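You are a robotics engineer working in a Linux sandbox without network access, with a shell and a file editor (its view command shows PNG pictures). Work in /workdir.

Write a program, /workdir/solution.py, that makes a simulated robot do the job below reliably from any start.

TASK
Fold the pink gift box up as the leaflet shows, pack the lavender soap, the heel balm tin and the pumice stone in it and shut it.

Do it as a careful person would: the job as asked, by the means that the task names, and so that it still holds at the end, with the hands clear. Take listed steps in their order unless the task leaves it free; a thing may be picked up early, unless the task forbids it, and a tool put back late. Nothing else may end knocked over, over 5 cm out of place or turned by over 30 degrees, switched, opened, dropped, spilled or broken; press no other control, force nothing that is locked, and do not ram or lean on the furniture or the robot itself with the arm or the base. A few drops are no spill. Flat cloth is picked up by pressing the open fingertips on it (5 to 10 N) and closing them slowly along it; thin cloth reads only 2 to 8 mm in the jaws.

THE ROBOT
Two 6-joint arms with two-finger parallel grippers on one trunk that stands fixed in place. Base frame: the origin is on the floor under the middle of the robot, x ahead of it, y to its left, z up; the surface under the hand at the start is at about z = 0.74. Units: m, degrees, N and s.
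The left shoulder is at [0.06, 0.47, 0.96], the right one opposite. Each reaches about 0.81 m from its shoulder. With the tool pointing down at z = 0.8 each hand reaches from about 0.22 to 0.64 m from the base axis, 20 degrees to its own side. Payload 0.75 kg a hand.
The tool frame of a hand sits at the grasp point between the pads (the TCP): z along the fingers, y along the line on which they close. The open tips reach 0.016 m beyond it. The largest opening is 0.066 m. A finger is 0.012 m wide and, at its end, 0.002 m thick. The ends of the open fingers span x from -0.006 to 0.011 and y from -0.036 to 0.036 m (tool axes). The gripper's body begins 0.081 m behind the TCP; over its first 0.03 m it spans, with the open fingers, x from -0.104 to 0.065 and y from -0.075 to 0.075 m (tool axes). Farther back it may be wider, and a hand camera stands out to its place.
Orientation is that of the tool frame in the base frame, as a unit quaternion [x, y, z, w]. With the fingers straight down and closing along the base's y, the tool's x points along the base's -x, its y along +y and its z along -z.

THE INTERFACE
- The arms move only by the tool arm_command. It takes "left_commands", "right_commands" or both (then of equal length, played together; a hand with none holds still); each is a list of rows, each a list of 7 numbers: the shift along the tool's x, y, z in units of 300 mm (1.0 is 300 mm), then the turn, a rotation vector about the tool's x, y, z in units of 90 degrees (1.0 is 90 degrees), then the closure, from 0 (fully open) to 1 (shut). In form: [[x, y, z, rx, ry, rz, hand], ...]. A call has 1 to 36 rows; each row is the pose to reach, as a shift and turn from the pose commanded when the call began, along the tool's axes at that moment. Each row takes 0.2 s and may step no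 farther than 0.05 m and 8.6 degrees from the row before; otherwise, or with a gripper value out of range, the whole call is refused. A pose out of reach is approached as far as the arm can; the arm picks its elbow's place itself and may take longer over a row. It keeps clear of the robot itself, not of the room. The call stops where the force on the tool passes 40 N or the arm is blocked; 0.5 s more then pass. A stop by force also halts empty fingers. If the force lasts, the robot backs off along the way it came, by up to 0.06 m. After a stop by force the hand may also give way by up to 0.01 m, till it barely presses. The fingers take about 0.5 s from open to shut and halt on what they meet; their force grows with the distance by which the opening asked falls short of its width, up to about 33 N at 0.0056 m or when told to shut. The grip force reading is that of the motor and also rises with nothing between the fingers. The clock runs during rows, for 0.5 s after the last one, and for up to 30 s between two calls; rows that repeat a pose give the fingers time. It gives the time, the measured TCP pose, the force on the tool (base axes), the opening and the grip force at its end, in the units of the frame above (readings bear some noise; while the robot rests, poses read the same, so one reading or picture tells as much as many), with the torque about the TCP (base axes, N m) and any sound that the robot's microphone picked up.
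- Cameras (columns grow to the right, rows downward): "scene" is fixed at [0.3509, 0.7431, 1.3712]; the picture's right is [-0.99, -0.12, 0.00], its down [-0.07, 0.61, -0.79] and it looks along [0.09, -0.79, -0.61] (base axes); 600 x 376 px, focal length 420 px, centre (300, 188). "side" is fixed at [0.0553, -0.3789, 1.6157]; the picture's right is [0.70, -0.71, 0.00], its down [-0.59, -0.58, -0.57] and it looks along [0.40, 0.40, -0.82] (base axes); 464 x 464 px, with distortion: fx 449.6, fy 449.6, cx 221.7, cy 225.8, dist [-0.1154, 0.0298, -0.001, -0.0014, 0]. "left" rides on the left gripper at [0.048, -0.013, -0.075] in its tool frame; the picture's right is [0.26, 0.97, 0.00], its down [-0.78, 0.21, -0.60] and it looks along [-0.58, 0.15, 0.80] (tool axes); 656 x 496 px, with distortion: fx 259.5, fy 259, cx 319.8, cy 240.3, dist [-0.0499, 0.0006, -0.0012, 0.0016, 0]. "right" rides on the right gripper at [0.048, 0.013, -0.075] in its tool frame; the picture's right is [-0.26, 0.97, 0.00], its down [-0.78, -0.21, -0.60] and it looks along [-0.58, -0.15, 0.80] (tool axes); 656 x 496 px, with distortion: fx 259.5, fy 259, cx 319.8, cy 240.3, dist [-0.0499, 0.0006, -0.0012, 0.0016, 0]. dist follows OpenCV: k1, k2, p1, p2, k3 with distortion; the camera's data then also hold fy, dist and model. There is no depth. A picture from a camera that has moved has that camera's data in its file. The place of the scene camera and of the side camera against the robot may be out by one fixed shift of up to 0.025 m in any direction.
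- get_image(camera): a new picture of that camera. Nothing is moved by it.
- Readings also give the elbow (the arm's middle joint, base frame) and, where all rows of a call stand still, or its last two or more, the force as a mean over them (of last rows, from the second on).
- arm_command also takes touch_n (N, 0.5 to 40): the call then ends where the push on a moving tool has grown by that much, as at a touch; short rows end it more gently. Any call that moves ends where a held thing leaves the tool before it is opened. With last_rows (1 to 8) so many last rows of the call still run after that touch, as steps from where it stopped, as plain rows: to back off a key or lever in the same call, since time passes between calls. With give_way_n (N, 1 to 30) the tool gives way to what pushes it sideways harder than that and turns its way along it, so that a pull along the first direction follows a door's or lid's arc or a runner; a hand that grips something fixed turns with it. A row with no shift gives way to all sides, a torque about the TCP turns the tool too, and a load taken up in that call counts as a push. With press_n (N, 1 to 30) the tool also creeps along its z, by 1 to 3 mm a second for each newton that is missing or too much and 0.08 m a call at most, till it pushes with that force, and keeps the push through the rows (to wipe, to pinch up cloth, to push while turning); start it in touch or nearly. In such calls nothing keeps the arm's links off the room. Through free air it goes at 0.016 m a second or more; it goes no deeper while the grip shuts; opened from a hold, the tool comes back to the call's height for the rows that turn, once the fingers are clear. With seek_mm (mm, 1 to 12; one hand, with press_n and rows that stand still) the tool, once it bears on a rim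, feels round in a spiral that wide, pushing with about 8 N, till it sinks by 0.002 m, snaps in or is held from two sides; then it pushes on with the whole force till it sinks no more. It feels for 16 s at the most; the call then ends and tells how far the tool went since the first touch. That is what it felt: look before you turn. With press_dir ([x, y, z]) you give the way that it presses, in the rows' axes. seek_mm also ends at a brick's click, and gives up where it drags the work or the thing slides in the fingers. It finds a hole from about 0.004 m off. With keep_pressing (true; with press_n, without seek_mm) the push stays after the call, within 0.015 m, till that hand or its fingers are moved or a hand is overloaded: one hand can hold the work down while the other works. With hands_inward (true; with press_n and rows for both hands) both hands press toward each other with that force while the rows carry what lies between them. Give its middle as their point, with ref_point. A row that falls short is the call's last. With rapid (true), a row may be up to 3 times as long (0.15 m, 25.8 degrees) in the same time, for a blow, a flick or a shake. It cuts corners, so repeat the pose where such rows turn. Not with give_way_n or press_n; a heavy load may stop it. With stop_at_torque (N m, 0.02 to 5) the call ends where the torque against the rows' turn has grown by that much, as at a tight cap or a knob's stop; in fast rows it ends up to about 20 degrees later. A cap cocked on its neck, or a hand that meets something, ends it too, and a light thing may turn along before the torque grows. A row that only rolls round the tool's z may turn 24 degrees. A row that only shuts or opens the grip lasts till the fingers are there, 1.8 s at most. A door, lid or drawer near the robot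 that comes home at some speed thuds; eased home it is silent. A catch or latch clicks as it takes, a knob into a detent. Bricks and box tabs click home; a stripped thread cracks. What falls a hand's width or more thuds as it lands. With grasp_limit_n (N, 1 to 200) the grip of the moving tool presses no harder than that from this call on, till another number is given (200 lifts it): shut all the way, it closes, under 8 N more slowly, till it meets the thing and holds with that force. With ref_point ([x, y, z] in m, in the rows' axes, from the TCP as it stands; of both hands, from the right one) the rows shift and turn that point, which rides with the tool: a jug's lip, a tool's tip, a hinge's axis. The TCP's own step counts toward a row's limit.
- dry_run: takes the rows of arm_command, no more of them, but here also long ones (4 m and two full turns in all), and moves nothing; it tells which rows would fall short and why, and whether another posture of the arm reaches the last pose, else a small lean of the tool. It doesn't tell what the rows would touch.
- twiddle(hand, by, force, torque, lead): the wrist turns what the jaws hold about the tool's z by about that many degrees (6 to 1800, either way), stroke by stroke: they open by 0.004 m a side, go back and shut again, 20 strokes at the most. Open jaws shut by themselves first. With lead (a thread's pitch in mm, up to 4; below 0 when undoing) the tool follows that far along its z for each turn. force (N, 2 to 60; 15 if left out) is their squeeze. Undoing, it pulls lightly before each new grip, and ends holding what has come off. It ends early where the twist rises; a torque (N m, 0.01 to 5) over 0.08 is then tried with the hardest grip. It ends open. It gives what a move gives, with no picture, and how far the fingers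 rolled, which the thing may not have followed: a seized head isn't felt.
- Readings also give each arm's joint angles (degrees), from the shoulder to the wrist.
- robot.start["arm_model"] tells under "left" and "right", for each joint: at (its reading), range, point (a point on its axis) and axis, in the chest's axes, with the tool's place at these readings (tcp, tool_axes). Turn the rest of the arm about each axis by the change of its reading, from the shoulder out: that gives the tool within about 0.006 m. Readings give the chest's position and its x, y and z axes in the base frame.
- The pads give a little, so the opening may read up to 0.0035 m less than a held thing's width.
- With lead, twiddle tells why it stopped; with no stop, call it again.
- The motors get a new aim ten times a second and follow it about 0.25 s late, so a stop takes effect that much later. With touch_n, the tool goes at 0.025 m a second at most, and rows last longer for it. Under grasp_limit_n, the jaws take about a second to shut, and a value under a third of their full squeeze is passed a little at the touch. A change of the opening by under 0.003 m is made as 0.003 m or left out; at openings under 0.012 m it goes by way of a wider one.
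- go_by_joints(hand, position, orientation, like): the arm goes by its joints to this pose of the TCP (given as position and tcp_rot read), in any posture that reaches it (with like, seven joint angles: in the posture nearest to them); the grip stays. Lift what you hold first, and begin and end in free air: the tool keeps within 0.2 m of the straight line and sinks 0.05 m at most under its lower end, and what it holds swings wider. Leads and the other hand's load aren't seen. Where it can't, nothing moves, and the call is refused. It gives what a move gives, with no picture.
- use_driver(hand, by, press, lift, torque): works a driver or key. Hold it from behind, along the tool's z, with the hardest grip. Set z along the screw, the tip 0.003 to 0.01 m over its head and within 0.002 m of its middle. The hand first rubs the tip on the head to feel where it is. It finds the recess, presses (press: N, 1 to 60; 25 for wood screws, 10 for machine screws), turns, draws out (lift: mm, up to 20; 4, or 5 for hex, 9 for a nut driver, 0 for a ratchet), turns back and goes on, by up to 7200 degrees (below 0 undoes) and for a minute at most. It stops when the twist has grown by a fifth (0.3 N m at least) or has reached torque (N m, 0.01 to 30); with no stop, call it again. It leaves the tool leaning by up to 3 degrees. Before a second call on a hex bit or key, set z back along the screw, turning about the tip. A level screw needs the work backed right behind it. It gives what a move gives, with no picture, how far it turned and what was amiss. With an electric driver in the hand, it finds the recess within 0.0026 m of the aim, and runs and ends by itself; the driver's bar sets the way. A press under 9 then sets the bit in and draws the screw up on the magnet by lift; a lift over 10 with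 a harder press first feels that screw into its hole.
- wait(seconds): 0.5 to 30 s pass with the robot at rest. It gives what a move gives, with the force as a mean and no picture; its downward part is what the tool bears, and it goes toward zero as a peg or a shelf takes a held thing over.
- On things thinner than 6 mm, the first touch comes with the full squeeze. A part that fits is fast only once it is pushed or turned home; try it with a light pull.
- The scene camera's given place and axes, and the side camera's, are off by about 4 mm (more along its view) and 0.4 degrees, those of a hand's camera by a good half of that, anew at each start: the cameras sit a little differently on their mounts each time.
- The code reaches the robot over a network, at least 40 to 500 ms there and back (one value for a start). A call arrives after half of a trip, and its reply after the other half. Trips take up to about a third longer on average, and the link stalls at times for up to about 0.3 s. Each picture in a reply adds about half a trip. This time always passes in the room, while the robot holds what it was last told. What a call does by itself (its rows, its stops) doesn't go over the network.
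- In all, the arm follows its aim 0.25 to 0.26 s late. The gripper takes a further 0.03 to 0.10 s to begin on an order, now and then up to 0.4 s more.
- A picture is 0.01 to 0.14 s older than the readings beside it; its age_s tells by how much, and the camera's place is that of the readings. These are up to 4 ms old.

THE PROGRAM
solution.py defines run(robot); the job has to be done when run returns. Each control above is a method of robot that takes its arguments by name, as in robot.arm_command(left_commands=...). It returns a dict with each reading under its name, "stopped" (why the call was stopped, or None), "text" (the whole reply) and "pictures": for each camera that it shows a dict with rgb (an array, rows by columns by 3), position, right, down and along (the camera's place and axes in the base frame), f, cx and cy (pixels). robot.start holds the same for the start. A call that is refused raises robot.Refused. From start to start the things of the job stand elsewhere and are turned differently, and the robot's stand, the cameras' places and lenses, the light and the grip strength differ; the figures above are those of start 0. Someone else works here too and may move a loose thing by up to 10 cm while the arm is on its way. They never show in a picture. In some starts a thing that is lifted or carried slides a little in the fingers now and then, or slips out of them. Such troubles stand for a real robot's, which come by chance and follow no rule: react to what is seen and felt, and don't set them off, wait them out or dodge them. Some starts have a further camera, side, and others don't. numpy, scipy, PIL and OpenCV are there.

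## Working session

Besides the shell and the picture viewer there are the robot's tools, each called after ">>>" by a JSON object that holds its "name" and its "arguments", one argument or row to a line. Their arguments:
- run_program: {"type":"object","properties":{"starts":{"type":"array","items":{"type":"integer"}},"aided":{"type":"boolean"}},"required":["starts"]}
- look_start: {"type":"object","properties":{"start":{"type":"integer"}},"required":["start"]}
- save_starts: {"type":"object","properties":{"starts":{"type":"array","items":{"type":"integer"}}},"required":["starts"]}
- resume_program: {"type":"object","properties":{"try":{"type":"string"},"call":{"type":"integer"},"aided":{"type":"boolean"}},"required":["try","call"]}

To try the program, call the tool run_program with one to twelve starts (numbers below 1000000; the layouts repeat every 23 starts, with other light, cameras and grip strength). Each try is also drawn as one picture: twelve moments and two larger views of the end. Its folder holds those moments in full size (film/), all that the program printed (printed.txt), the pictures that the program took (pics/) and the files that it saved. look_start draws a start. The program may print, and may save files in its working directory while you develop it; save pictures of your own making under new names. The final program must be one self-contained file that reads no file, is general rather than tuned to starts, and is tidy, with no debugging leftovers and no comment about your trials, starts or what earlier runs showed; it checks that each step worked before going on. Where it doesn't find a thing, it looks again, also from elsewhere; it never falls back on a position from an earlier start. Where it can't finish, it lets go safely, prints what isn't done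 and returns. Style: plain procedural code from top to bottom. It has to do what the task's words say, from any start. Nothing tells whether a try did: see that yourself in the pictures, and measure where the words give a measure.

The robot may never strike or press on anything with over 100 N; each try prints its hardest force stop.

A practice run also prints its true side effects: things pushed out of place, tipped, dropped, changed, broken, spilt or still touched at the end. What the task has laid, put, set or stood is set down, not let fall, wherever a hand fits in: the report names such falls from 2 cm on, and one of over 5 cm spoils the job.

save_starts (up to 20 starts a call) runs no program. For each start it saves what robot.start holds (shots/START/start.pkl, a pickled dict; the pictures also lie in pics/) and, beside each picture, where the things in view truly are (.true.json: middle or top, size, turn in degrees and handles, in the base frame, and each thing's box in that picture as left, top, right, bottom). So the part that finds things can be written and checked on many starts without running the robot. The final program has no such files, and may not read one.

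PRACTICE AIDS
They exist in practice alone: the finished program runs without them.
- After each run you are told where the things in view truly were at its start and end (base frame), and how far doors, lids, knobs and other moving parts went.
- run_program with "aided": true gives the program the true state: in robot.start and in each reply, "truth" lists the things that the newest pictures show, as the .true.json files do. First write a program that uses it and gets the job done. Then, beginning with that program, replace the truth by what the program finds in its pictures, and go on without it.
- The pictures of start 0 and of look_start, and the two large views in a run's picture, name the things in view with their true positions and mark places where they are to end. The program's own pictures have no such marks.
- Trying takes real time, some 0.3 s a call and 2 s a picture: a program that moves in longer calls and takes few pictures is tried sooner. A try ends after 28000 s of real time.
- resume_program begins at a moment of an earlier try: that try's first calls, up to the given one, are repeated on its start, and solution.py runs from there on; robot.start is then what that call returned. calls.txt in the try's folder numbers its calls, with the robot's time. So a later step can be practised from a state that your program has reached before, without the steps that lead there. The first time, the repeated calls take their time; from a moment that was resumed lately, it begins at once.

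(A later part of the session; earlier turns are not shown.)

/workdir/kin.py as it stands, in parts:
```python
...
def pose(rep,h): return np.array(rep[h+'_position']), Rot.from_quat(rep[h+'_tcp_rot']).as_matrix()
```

```bash
cd /workdir; cat > L <<'E'
#!/bin/bash
# ./L pattern [width] [regex of move lines to show]
for d in $(ls -d /workdir/runs/${1}*); do echo "=== $(basename $d)"; sed 's/  */ /g; s/\[ /[/g; s/ \]/]/g; s/array//g; s/\([0-9]\)\.\([] ]\)/\1\2/g; s/; the commanded pose.*//; s/ (the readings.*//' $d/log.txt | awk -v p="${3:-NONE}" '!/^ \. / || $0 ~ p' | sed -E 's/^ \. ([0-9]+) [a-z_]+\//.\1 /' | cut -c1-${2:-120}; done
E
./L 039_start13 125 'lock_front r' | sed -n '/^S7/,$p' | head -42;  ./L 039_start11 125 'lock_front r' | sed -n '/^S8/,/^S10/p'
```

```text
S7 call 230 t=421 real=502 starting the crease of the front wall
 30 rock [384.8 -1.3 -0.4] err [2.8 -0.3 -0.4] 321/0.96 nw=0(11) fbe=93(85)
 31 survey [389.6 27.5 -0.3] err [2.6 0.5 -0.3] 408/0.98 fw=18(18) nw=0(11) fbe=93(85)
S8 call 249 t=454 real=546 raising the front wall
 32 pin [390.2 27.4 -0.3] err [3.2 0.4 -0.3] 240/0.85 nw=0(11) fbe=93(85)
 33 raise_front [390 26.8 -0.1] err [3 -0.2 -0.1] 282/0.98 fw=19(18) wt=-2(0) nw=0(11) fbe=93(85)
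 held fw=91 wt=34 iw=14
 34 survey [389.9 26.5 -0.2] err [2.9 0.5 -0.2] 600/0.99 fw=48(50) wt=12(16) iw=3(2) nw=0(11) fbe=93(85)
S9 call 269 t=489 real=588 locking the inner wall
 35 pin [390.2 27.8 -0.1] err [3.2 1.8 -0.1] 367/0.93 nw=0(11) fbe=93(85)
.279 lock_front r tip [-3.1 -64 86.3] err [-3.1 2.2 0.3] F [-6.4 -7.7 1.4] w=0.0 fw=90 wt=20 iw=3 [388 26 0]
.280 lock_front r tip [-1.6 -64.1 54] err [-1.6 3.7 2.8] F [5.2 6.4 1.3] w=58.3 fw=91 wt=57 iw=10 [388 26 0]
 STOP 281 fold_front/lock_front stopped in row 15 (right hand): the held thing left the tool
.282 lock_front r tip [-0.1 -62.9 20] err [-0.1 1.4 -0.1] F [-1.9 -2.7 3.7] w=26.1 fw=90 wt=98 iw=52 [388 26 0]
.283 lock_front r tip [-0 -65.1 20.8] err [0 1.5 5.8] F [-7.9 -11 6.5] w=21.2 fw=90 wt=97 iw=60 [388 26 0]
.284 lock_front r tip [0.2 -66.3 21.7] err [0.1 1.5 6.7] F [5.8 6.8 3] w=18.8 fw=89 wt=95 iw=65 [388 26 0]
.285 lock_front r tip [0.1 -66.7 22.4] err [0 3 7.4] F [2.5 6.3 5.3] w=18.3 fw=89 wt=94 iw=65 [388 26 0]
.286 lock_front r tip [0.2 -66.5 21.8] err [0.1 5.1 6.9] F [-5.5 -6.3 15.9] w=18.6 fw=89 wt=95 iw=65 [388 26 0]
.287 lock_front r tip [0 -66.4 21.1] err [-0.1 6.2 6.2] F [-4.8 -5.8 21.7] w=19.4 fw=89 wt=94 iw=66 [388 26 0]
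.288 lock_front r tip [-0 -66.4 20.5] err [-0.1 6.1 5.6] F [-5 -6 25.4] w=20.6 fw=89 wt=94 iw=66 [388 26 0]
.289 lock_front r tip [-0 -66.3 19.2] err [-0.2 6.4 4.3] F [7.5 13.5 20.4] w=19.7 fw=89 wt=93 iw=67 [388 26 0]
.290 lock_front r tip [0.1 -66.1 18.1] err [-0.1 6.7 3.2] F [8.5 13.4 20] w=19.4 fw=89 wt=93 iw=68 [388 26 0]
.291 lock_front r tip [0.1 -65.8 16.9] err [-0 6.7 2] F [-5 -5.1 27.3] w=20.9 fw=89 wt=92 iw=68 [388 26 0]
.292 lock_front r tip [-2.5 -77.1 113.1] err [-2.4 -4.1 -2] F [-0.4 0.4 -3.8] w=39.7 fw=52 wt=54 iw=44 [388 26 0]
 37 survey [390.2 26.7 -0.2] err [2.2 0.7 -0.2] 464/0.95 fw=49(52) wt=57(54) iw=35(44) nw=0(11) fbe=93(85)
 38 pin [391.4 27.1 -0.2] err [3.4 1.1 -0.2] 287/0.89 iw=35(44) nw=0(11) fbe=93(85)
 39 lock_front [391.4 24.6 -0.2] err [2.4 -0.4 -0.2] 343/0.99 fw=50(52) wt=60(54) iw=35(44) nw=0(11) fbe=93(85)
.308 lock_front r tip [-4.5 -47.3 63.1] err [-4.4 -1.2 -5.9] F [-6.6 -6.7 1.1] w=0.0 fw=52 wt=54 iw=44 [389 25 0]
.309 lock_front r tip [-2.8 -66.2 50.8] err [-2.8 1.6 -0.4] F [6.5 6.4 -0.4] w=58.3 fw=-0 wt=59 iw=53 [389 25 0]
.310 lock_front r tip [-2.3 -66.7 16] err [-2.2 -2.1 -4.1] F [-6.5 -10.2 1.8] w=27.3 fw=16 wt=49 iw=40 [389 25 0]
.311 lock_front r tip [-0.2 -69.5 14.8] err [-0.2 -2.5 -0.2] F [-7.6 -11.6 1.9] w=0.0 fw=16 wt=49 iw=40 [389 25 0]
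.312 lock_front r tip [-0.7 -68 15.2] err [-0.7 0.1 0.2] F [8.5 10.6 -4.1] w=0.0 fw=16 wt=49 iw=40 [389 25 0]
.313 lock_front r tip [-0.2 -70.4 14.8] err [-0.2 -0.4 -0.2] F [7.9 8.8 -3] w=0.0 fw=16 wt=49 iw=40 [389 25 0]
.314 lock_front r tip [-3.1 -77.3 4.6] err [-2.9 -5 -10.5] F [-6 -9.7 3] w=0.0 fw=16 wt=49 iw=40 [389 24 0]
.315 lock_front r tip [-3.2 -77.2 3.8] err [-3 -3.8 -11.3] F [-6.6 -6.6 11.9] w=0.0 fw=15 wt=49 iw=40 [389 24 0]
.316 lock_front r tip [-2.9 -77 3.8] err [-2.7 -3.8 -11.4] F [-4 -5.5 15] w=0.0 fw=13 wt=49 iw=40 [389 24 0]
.317 lock_front r tip [-3.1 -77.3 3.7] err [-3 -3.9 -11.4] F [7.1 10.3 10.8] w=0.0 fw=12 wt=49 iw=40 [389 24 0]
.318 lock_front r tip [-3 -77.6 3.5] err [-3 -4.2 -11.5] F [7.9 10.4 10.6] w=0.0 fw=10 wt=49 iw=40 [389 24 0]
.319 lock_front r tip [-3 -77.4 3.6] err [-2.8 -4.1 -11.5] F [-4 -3.9 20.9] w=0.0 fw=8 wt=49 iw=40 [389 24 0]
.320 lock_front r tip [-1.1 -75.3 115.9] err [-1.1 -2.3 0.9] F [-0.9 -1.2 -2.9] w=39.7 fw=16 wt=46 iw=37 [389 24 0]
.321 lock_front r tip [-1 -73.4 121.5] err [-1 -0.9 0.5] F [0.4 -0.9 -2.9] w=0.0 fw=16 wt=46 iw=37 [389 24 0]
 40 survey [391.6 25 -0.3] err [2.6 1 -0.3] 556/0.98 fw=13(16) wt=44(46) iw=42(37) nw=0(11) fbe=93(85)
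S8 call 222 t=424 real=492 raising the front wall
 28 pin [388.4 25.5 -0.6] err [5.4 -0.5 -0.6] 256/0.82 
 29 raise_front [388.3 24.2 -0.3] err [4.3 -1.8 -0.3] 305/0.99 fw=24(18) wt=-7(0) ns=83(89)
 held fw=91 wt=34 iw=13
 30 survey [389.6 24.4 -0.3] err [5.6 -0.6 -0.3] 325/0.99 fw=47(49) wt=16(16) iw=1(1)
S9 call 240 t=456 real=531 locking the inner wall
 31 pin [390.3 26.3 -0.4] err [6.3 1.3 -0.4] 214/0.81 
 32 lock_front [390 22.8 -0.3] err [5 -1.2 -0.3] 258/0.97 fw=49(49) wt=19(16) fbe=91(85)
.250 lock_front r tip [-2.9 -63 86.9] err [-2.9 3.2 0.8] F [-7.4 -6.9 1.5] w=0.0 fw=90 wt=20 iw=3 [386 23 0]
.251 lock_front r tip [-2.5 -63.9 54] err [-2.5 3.8 2.8] F [5 5.6 0.7] w=58.4 fw=90 wt=58 iw=10 [386 23 0]
 STOP 252 fold_front/lock_front stopped in row 15 (right hand): the held thing left the tool
.253 lock_front r tip [-1.1 -64.6 17.9] err [-1.1 -0 -2.1] F [-5.3 -4.2 3] w=27.5 fw=90 wt=96 iw=56 [387 24 0]
.254 lock_front r tip [-0.9 -65.9 17.8] err [-0.8 1 2.8] F [-11.1 -15.6 7.7] w=22.5 fw=90 wt=93 iw=65 [387 24 0]
.255 lock_front r tip [-0.7 -68.3 19] err [-0.7 -0.2 3.9] F [4.1 4.8 2.5] w=17.2 fw=89 wt=84 iw=81 [387 24 0]
.256 lock_front r tip [-0.7 -69.5 19.6] err [-0.6 0.5 4.6] F [4.2 4.7 2.4] w=15.3 fw=89 wt=79 iw=89 [387 24 0]
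.257 lock_front r tip [-0.6 -69.5 19.2] err [-0.6 2.3 4.2] F [-5.6 -6.8 13.2] w=15.3 fw=89 wt=78 iw=90 [387 24 0]
.258 lock_front r tip [-0.3 -69.6 18.3] err [-0.3 3.2 3.3] F [-3.9 -5.7 20.8] w=16.0 fw=89 wt=78 iw=90 [387 24 0]
.259 lock_front r tip [-0.2 -69.7 17.5] err [-0.2 3.1 2.5] F [-2.5 -4.6 23.9] w=16.8 fw=89 wt=76 iw=92 [387 24 0]
.260 lock_front r tip [-0.3 -70 15.9] err [-0.3 2.9 0.9] F [5.6 9.4 19.8] w=15.1 fw=89 wt=75 iw=95 [387 24 0]
.261 lock_front r tip [-0.4 -70.2 15] err [-0.6 2.8 0.1] F [7.5 10.4 18] w=14.7 fw=89 wt=75 iw=95 [387 24 0]
.262 lock_front r tip [-0.9 -70.3 11.7] err [-0.9 2.6 -3.3] F [-2.3 -2.6 23.1] w=16.0 fw=89 wt=74 iw=97 [387 24 0]
.263 lock_front r tip [-2.6 -73.4 112.8] err [-2.6 -0.4 -2.2] F [-0.8 -0.1 -3] w=39.7 fw=90 wt=77 iw=102 [387 24 0]
 33 survey [391.1 23.2 -0.5] err [4.1 -0.8 -0.5] 475/0.99 fw=90(90) wt=52(78) iw=27(101) fbe=91(85)
 34 pin [392.3 24 -0.6] err [5.3 -0 -0.6] 283/0.89 wt=51(78) iw=27(101) fbe=91(85)
 35 lock_front [391.6 22.4 -0.5] err [3.6 -1.6 -0.5] 357/0.99 fw=89(90) wt=49(78) iw=27(101) ns=83(90) fbe=91(85)
.280 lock_front r tip [-3.7 -47.2 66.3] err [-3.6 -0 -4.6] F [-5.8 -5.6 1.5] w=0.0 fw=90 wt=78 iw=100 [388 24 0]
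.281 lock_front r tip [-3.2 -68.3 45.3] err [-3.1 -0.4 -5.9] F [6.2 5.9 -4.1] w=58.4 fw=90 wt=79 iw=100 [388 24 0]
.282 lock_front r tip [-1.4 -67.1 15.7] err [-1.4 -2.5 -4.4] F [-6.7 -8 0.9] w=27.5 fw=90 wt=79 iw=100 [388 24 0]
 TXT 283 fold_front/lock_front heard: click, click
.283 lock_front r tip [1 -72.2 14.5] err [1.1 -5.1 -0.6] F [-12.5 -15.7 4.5] w=9.0 fw=90 wt=80 iw=100 [388 24 0]
.284 lock_front r tip [1.2 -71.3 115.5] err [1.3 1.7 0.5] F [0.3 -0.3 -3.4] w=40.3 fw=90 wt=80 iw=99 [388 24 0]
.285 lock_front r tip [-1.2 -73.8 120.4] err [-1.1 -1.3 -0.7] F [0.2 0.3 -3.8] w=0.0 fw=90 wt=80 iw=99 [388 24 0]
 36 survey [392.8 22.6 -0.5] err [4.8 -1.4 -0.5] 458/0.99 fw=89(90) wt=54(80) iw=90(99) fbe=91(85)
S10 call 290 t=542 real=645 starting the crease of the far wing
```

```bash
cd /workdir && ls && cat p1_base.py
```

```text
L
__pycache__
ca.py
cb.py
cc.py
draw.py
ed.py
fs.py
fs2.py
hook.py
hs.py
kin.py
lib2.py
log.txt
main.py
mk
model.py
mont.py
off.py
off2.py
old
ops.py
opt.py
opt2.py
p1_base.py
p2_vision.py
p3_ops.py
pics
runs
shots
solution.py
start0
t2.py
t3.py
t4.py
tmpl.py
top.py
tv.py
v
vis0.py
"""Folds the pink gift box as its leaflet shows, packs the three gifts in it and shuts it.

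Lengths are in mm, forces in N and angles in degrees; only joint angles are in radians.
The box frame lies under the middle of the box's floor, with y toward the lid and z up.
"Near" is the side at -x, which faces the robot while the box is worked on.

Card springs back, so each crease is first started by pinning its flap and tipping the
rest of the box, and then bent past its final angle with a fingertip.
"""
import cv2
import numpy as np
from scipy.optimize import least_squares
from scipy.spatial.transform import Rotation

X, Y, Z = np.eye(3)
ZERO = np.zeros(3)
TABLE = 740.0
HANDS = ('left', 'right')
OPEN = 66.0
TIP = np.array([5.5, 0.0, 16.0])    # middle of the fingertips in the tool frame
JOINTS = [0, 1, 3, 4, 5, 6]         # the joints that move
STIFFNESS = np.array([80, 190, 160, 25, 70, 10]) * 1000.0

link = {}     # the robot, its latest readings and what it has heard
arms = {}     # for each hand: its model, calibration and present aim
box = {}      # pose (x, y, yaw) and hinge angles of the box, as last seen


class Trouble(Exception):
    """A step went wrong and may be tried again."""


class Stuck(Exception):
    """The job cannot be finished."""


# ---------------------------------------------------------------- geometry

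def sin(degrees):
    return np.sin(np.radians(degrees))


def cos(degrees):
    return np.cos(np.radians(degrees))


def rotation(vector):
    return cv2.Rodrigues(np.asarray(vector, float))[0]


def rotation_vector(R):
    return Rotation.from_matrix(R).as_rotvec()


def turn(axis, degrees):
    return rotation(axis * np.radians(degrees))


def heading(degrees):
    return np.array([cos(degrees), sin(degrees), 0.0])


def frame(z, y):
    """Tool orientation with the fingers along z that close along y."""
    z = z / np.linalg.norm(z)
    y = y - z * (y @ z)
    y = y / np.linalg.norm(y)
    return np.column_stack([np.cross(y, z), y, z])


def lean(tilt, toward, camera):
    """Tool pointing down, its wrist leaning toward one heading and its camera facing another."""
    return turn(heading(toward + 90), tilt) @ frame(-Z, heading(camera - 90))


def astride(u, tilt, sideways, sense):
    """Tool that closes along u, leaning outward along u by tilt and across it by sideways."""
    z = -sin(tilt) * u - cos(tilt) * Z
    y = sense * (cos(tilt) * u - sin(tilt) * Z)
    return frame(cos(sideways) * z - sin(sideways) * np.cross(Z, u), y)


def low_corner(R, y=0.0):
    """The lower corner of the fingertip at y, in the tool frame."""
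    return np.array([5.5 - 4.5 * np.clip(R[2, 0] * 10, -1, 1), y, 16.0])


def raised(u, angle):
    """Direction and inner normal of a panel that lay along u and is folded up by angle."""
    return cos(angle) * u + sin(angle) * Z, cos(angle) * Z - sin(angle) * u


# ---------------------------------------------------------------- the blank

def both_halves(half):
    return half + [(-x, y) for x, y in reversed(half)]


def cut_panels():
    """name: (parent, point on the hinge, outward direction, outline), all as in the flat blank."""
    panels = {
        'floor': (None, (0, 0), Y, both_halves([(91.5, -76.5), (91.5, 76.5)])),
        'front wall': ('floor', (0, -76.5), -Y, both_halves([(91.5, -124.7), (91.5, -76.5)])),
        'wall top': ('front wall', (0, -124.7), -Y, both_halves([(87, -131.4), (87, -124.7)])),
        'inner wall': ('wall top', (0, -131.4), -Y, both_halves(
            [(34, -177.5), (34, -180.5), (68, -180.5), (68, -177.5), (86.5, -177.5), (87, -131.4)])),
        'back wall': ('floor', (0, 76.5), Y, both_halves([(91.5, 76.5), (91.5, 124.5)])),
        'lid': ('back wall', (0, 124.5), Y, both_halves([(87, 124.5), (87, 267.4)])),
        'flap': ('lid', (0, 267.4), Y, both_halves([(81.3, 267.4), (71, 307.7)]))}
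    for s, side in ((-1, 'near'), (1, 'far')):
        for name, parent, (x, y), u, outline in (
                ('side', 'floor', (91.5, 0), s * X,
                 [(91.5, -73.3), (139.6, -73.3), (139.6, 73.3), (91.5, 73.3)]),
                ('front ear', side + ' side', (117, -73.3), -Y,
                 [(95, -132.3), (127, -132.3), (138, -111.3), (139.5, -73.3), (95, -73.3)]),
                ('back ear', side + ' side', (117, 73.3), Y,
                 [(95, 73.3), (139.5, 73.3), (138, 108.7), (127, 127.7), (95, 127.7)]),
                ('wing', 'lid', (87, 200), s * X,
                 [(87, 129), (100, 135.7), (115, 150.7), (127, 175.7), (127, 245.7), (87, 260.7)])):
            panels[f'{side} {name}'] = (parent, (s * x, y), u, [(s * a, b) for a, b in outline])
    return {name: (parent, np.array([*hinge, 1.5]), u, np.array([(*p, 1.5) for p in outline]))
            for name, (parent, hinge, u, outline) in panels.items()}


def sample_outlines():
    """Points along all outlines: their panel, place and direction, and which are clear of corners."""
    samples = []
    for k, (_, _, _, outline) in enumerate(PANELS.values()):
        for a, b in zip(outline, np.roll(outline, -1, axis=0)):
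            length = np.linalg.norm(b - a)
            for s in np.arange(0, 1 - 1e-9, 1 / np.ceil(length / 6)):
                samples.append((k, a + s * (b - a), (b - a) / length, s > 0))
    return [np.array(column) for column in zip(*samples)]


PANELS = cut_panels()
HINGES = list(PANELS)[1:]
SAMPLE_PANEL, SAMPLE_PLACE, SAMPLE_ALONG, SAMPLE_USABLE = sample_outlines()


def panel_poses(angles):
    """Where each panel is in the box frame, for these hinge angles."""
    poses = {'floor': (np.eye(3), ZERO)}
    for name in HINGES:
        parent, hinge, u, _ = PANELS[name]
        R, t = poses[parent]
        fold = turn(np.array([u[1], -u[0], 0.0]), angles.get(name, 0.0))
        poses[name] = (R @ fold, R @ (hinge - fold @ hinge) + t)
    return poses


def box_frame():
    x, y, yaw = box['pose']
    return turn(Z, yaw), np.array([x, y, TABLE])


def in_box(point):
    R, t = box_frame()
    return R.T @ (point - t)


# ---------------------------------------------------------------- the arms

def call(name, **arguments):
    try:
        reply = getattr(link['robot'], name)(**arguments)
    except link['robot'].Refused as refusal:
        raise Trouble(f'the robot refused: {refusal}')
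    if 'left_position' in reply:
        link['readings'] = reply
    link['clicks'] += sum(line.count('click') for line in reply['text'].split('\n') if 'heard' in line)
    return reply


def connect(robot):
    link.update(robot=robot, readings=robot.start, clicks=0, scene=(np.eye(3), ZERO))
    chest = np.array(robot.start['chest position'])
    for hand in HANDS:
        model = robot.start['arm_model'][hand]
        axis = np.array(model['axis'])[JOINTS]
        arms[hand] = dict(
            at=np.radians(model['at'])[JOINTS], limits=np.radians(model['range'])[JOINTS],
            point=(np.array(model['point'])[JOINTS] + chest) * 1000,
            axis=axis / np.linalg.norm(axis, axis=1)[:, None],
            tcp=(np.array(model['tcp']) + chest) * 1000,
            tool=Rotation.from_matrix(np.array(model['tool_axes']).T).as_matrix(),
            offset=np.zeros(6), mount=np.zeros(6), grip=OPEN, push=ZERO, holding=False, unsure=True)
        arms[hand]['aim'] = joints(hand)


def forward(hand, q):
    """Place, orientation and Jacobian of the tool at these joint angles."""
    arm, R, t, points, axes = arms[hand], np.eye(3), ZERO, [], []
    for point, axis, change in zip(arm['point'], arm['axis'], q - arm['at']):
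        points.append(R @ point + t)
        axes.append(R @ axis)
        step = rotation(axis * change)
        R, t = R @ step, t + R @ (point - step @ point)
    p, axes = R @ arm['tcp'] + t, np.array(axes)
    return p, R @ arm['tool'], np.vstack([np.cross(axes, p - np.array(points)).T, axes.T])


def inverse(hand, p, R, q):
    """Joint angles near q for this pose, and whether they reach it."""
    for _ in range(60):
        p1, R1, J = forward(hand, q)
        error = np.r_[p - p1, 200 * rotation_vector(R @ R1.T)]
        if np.linalg.norm(error) < 0.02:
            break
        J[3:] *= 200
        step = np.linalg.solve(J.T @ J + 10 * np.eye(6), J.T @ error)
        q = np.clip(q + step * min(1, 0.3 / np.abs(step).max()), *arms[hand]['limits'].T)
    return q, np.linalg.norm(error) < 0.5


def softness(hand, q):
    """How far the joints sag under the arm's weight, and how far they trail when they move."""
    _, R, J = forward(hand, q)
    lever = (J[2] + np.cross(J[3:].T, -130 * R[:, 2])[:, 2]) / 100
    return (np.radians([0, 0.24, 0.2, 0.6, 0.7, 0] * lever),
            np.radians([0.22, 0, 0.2, 0.14, 0.18, 0.3] + [0, 0.147, 0.085, 0, 0, 0] * np.abs(lever)))


def shoulder(hand):
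    return arms[hand]['point'][1]


def posture(hand, p, R):
    """Joint angles for this pose with the wrist bent downward, or None."""
    dx, dy, _ = p - shoulder(hand)
    swivel = np.arctan2(dy, dx) * np.sign(arms[hand]['axis'][0][2])
    for roll in (0, -2, 2):
        q, reached = inverse(hand, p, R, np.array([swivel, 0.6, 1.3, 0, 1.0, roll]))
        if reached and q[4] > 0:
            return q
    return None


def read_pose(hand):
    readings = link['readings']
    return (np.array(readings[hand + '_position']) * 1000,
            Rotation.from_quat(readings[hand + '_tcp_rot']).as_matrix())


def joints(hand):
    """Joint angles as the motors read them."""
    coarse = np.radians(link['readings'][hand + '_joint angles'])[JOINTS]
    return inverse(hand, *read_pose(hand), coarse)[0]


def tool(hand):
    """Where the tool truly is."""
    return forward(hand, joints(hand) + arms[hand]['offset'])[:2]


def aimed(hand):
    return forward(hand, arms[hand]['aim'])[:2]


def opening(hand):
    return link['readings'][hand + '_gripper_width'] * 1000


def fingertip(hand, tip=TIP):
    """Where this point of the tool is in the box frame."""
    p, R = tool(hand)
    return in_box(p + R @ tip)


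def waypoint(p=None, R=None, by=ZERO, grip=None, push=None, step=25, rows=1):
    """A pose, opening and push (base frame) to go to; what is left out stays as it was."""
    return dict(p=p, R=R, by=by, grip=grip, push=push, step=step, rows=rows)


def at(point, R, tip=TIP, push=None, **more):
    """A waypoint that puts the tool's point tip at a point of the box frame."""
    Rb, tb = box_frame()
    return waypoint(Rb @ (point - R @ tip) + tb, Rb @ R, push=None if push is None else Rb @ push, **more)


def interpolate(hand, way):
    """One pose, opening and push for each row of a way."""
    p0, R0 = aimed(hand)
    grip0, push0, path = arms[hand]['grip'], arms[hand]['push'], []
    for w in way:
        p, R, grip, push = (old if w[key] is None else w[key]
                            for key, old in (('p', p0), ('R', R0), ('grip', grip0), ('push', push0)))
        p, twist = p + w['by'], rotation_vector(R0.T @ R)
        count = int(np.ceil(max(w['rows'], np.linalg.norm(push - push0) / 7, np.linalg.norm(p - p0) / w['step'],
                                np.degrees(np.linalg.norm(twist)) / 7)))
        for s in np.arange(1, count + 1) / count:
            path.append((p0 + s * (p - p0), R0 @ rotation(s * twist),
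                         grip0 + s * (grip - grip0), push0 + s * (push - push0)))
        p0, R0, grip0, push0 = p, R, grip, push
    return path


def compensate(hand, path):
    """The commands that take the soft joints along a path, against sag, friction and the push."""
    arm = arms[hand]
    q, lag, plan = arm['aim'], arm['lag'], []
    for p, R, grip, push in path:
        q1, reached = inverse(hand, p, R, q)
        if not reached:
            raise Trouble(f'the {hand} hand cannot reach {np.round(p)}')
        sag, friction = softness(hand, q1)
        lag = lag + (friction * np.sign(q1 - q) - lag) * (1 - np.exp(-np.abs(q1 - q) / np.radians(0.4)))
        q = q1
        strain = forward(hand, q)[2][:3].T @ push / STIFFNESS
        command = forward(hand, q - arm['offset'] + sag + lag + strain)[:2]
        plan.append(dict(aim=q, lag=lag, grip=grip, push=push, command=command))
    return plan


def as_row(hand, planned):
    (p0, R0), (p, R) = arms[hand]['command'], planned['command']
    closure = np.clip(1 - planned['grip'] / OPEN, 0, 1)
    return np.r_[R0.T @ (p - p0) / 300, rotation_vector(R0.T @ R) / (np.pi / 2), closure].tolist()


def move(ways):
    """Plays ways for one or both hands. It goes on if card that is not held slides out of the fingers."""
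    paths = {hand: interpolate(hand, ways.get(hand, [waypoint()])) for hand in HANDS}
    count = max(map(len, paths.values()))
    plans = {hand: compensate(hand, path + path[-1:] * (count - len(path))) for hand, path in paths.items()}
    first, stops = 0, 0
    while first < count:
        parts = {hand: plans[hand][first:first + 36] for hand in (HANDS if stops else ways)}
        stop = call('arm_command', **{hand + '_commands': [as_row(hand, row) for row in part]
                                      for hand, part in parts.items()})['stopped']
        words = (stop or '').replace(':', ' ').split()
        done = min(int(words[words.index('row') + 1]) if 'row' in words else 36, count - first)
        for hand, part in parts.items():
            arms[hand].update(part[done - 1])
            arms[hand]['holding'] &= arms[hand]['grip'] == 0
        first += done
        if not stop:
            continue
        for hand in HANDS:
            q = joints(hand)
            arms[hand].update(command=forward(hand, q + softness(hand, q)[0])[:2], unsure=True)
        first, stops = first - 1, stops + 1
        if 'left the tool' not in stop or stops > 3 or any(arms[hand]['holding'] for hand in ways):
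            for hand in HANDS:
                relax(hand)
            raise Trouble(stop)


def go(hand, *way):
    move({hand: way})


def grasp(hand, what, width=2.5, leeway=1.8):
    go(hand, waypoint(grip=0, rows=5), waypoint(rows=2))
    if abs(opening(hand) - width) > leeway:
        raise Trouble(f'the fingers missed the {what}')
    arms[hand]['holding'] = True


def relax(hand):
    """Aims at where the hand is."""
    arms[hand].update(aim=joints(hand) + arms[hand]['offset'], lag=np.zeros(6), push=ZERO)


def settle(hand, within=2.0, times=2):
    """Nudges a free hand until it is where it is aimed."""
    arm = arms[hand]
    for _ in range(times):
        if np.linalg.norm(tool(hand)[0] - aimed(hand)[0]) < within:
            break
        error, friction = arm['aim'] - joints(hand) - arm['offset'], softness(hand, arm['aim'])[1]
        unstuck = np.where(arm['lag'] * error > 0, arm['lag'], friction * np.tanh(error / np.radians(0.2)))
        arm['lag'] = np.clip(unstuck + 0.6 * error, -friction - 0.01, friction + 0.01)
        go(hand, waypoint())


def swing(**targets):
    """Takes hands through free air to waypoints, joint by joint, so that no wrist winds up."""
    ways = {}
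    for hand, target in targets.items():
        q0, q1 = arms[hand]['aim'], posture(hand, target['p'], target['R'])
        if q1 is None:
            raise Trouble(f'the {hand} hand cannot reach {np.round(target["p"])}')
        poses = [forward(hand, q)[:2] for q in np.linspace(q0, q1, 9)]
        count = sum(max(np.linalg.norm(p1 - p0) / 30, np.degrees(np.linalg.norm(rotation_vector(R0.T @ R1))) / 6.2)
                    for (p0, R0), (p1, R1) in zip(poses, poses[1:]))
        ways[hand] = [waypoint(*forward(hand, q)[:2], grip=target['grip'], push=ZERO, step=40)
                      for q in np.linspace(q0, q1, int(count) + 2)[1:]] + [waypoint()]
    move(ways)


def jump(hand, target):
    """Goes to a waypoint with an absolute command, after which the commanded pose is known exactly."""
    arm = arms[hand]
    q = posture(hand, target['p'], target['R']) - arm['offset']
    sag = softness(hand, q)[0]
    p, R, _ = forward(hand, q + sag)
    call('go_by_joints', hand=hand, position=(p / 1000).tolist(),
         orientation=Rotation.from_matrix(R).as_quat().tolist(), like=np.insert(np.degrees(q), 2, 0).tolist())
    relax(hand)
    arm.update(command=(p, R), lag=q - joints(hand), unsure=False)


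def lookout(hand, shift=ZERO):
    """The pose, clear of the other hand's work, from which a hand watches the box."""
    s = 1 if hand == 'left' else -1
    return waypoint(np.array([385, 20 + s * 240, TABLE + 240]) + shift, lean(12, s * 90, 180), grip=OPEN)


def park(*hands):
    swing(**{hand: lookout(hand) for hand in hands})
    for hand in hands:
        if arms[hand]['unsure']:
            jump(hand, lookout(hand))


def lift(*hands, by=100):
    move({hand: [waypoint(push=ZERO), waypoint(by=by * Z, step=20)] for hand in hands})


def back_off():
    """Lets go of the card and draws both hands back and up."""
    ways = {}
    for hand in HANDS:
        relax(hand)
        p, R = aimed(hand)
        pinching = arms[hand]['grip'] < 1 < opening(hand)
        ways[hand] = [waypoint(grip=min(opening(hand) + 16, OPEN) if pinching else None, rows=4)]
        if p[2] < TABLE + 170:
            back = -40 * R[:, 2]
            ways[hand] += [waypoint(by=back, step=8), waypoint(by=max(TABLE + 150 - (p + back)[2], 0) * Z, step=15)]
    for hand in sorted(HANDS, key=lambda h: -aimed(h)[0][2]):
        try:
            go(hand, *ways[hand])
        except Trouble as trouble:
            print(f'Backing off: {trouble}')
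```

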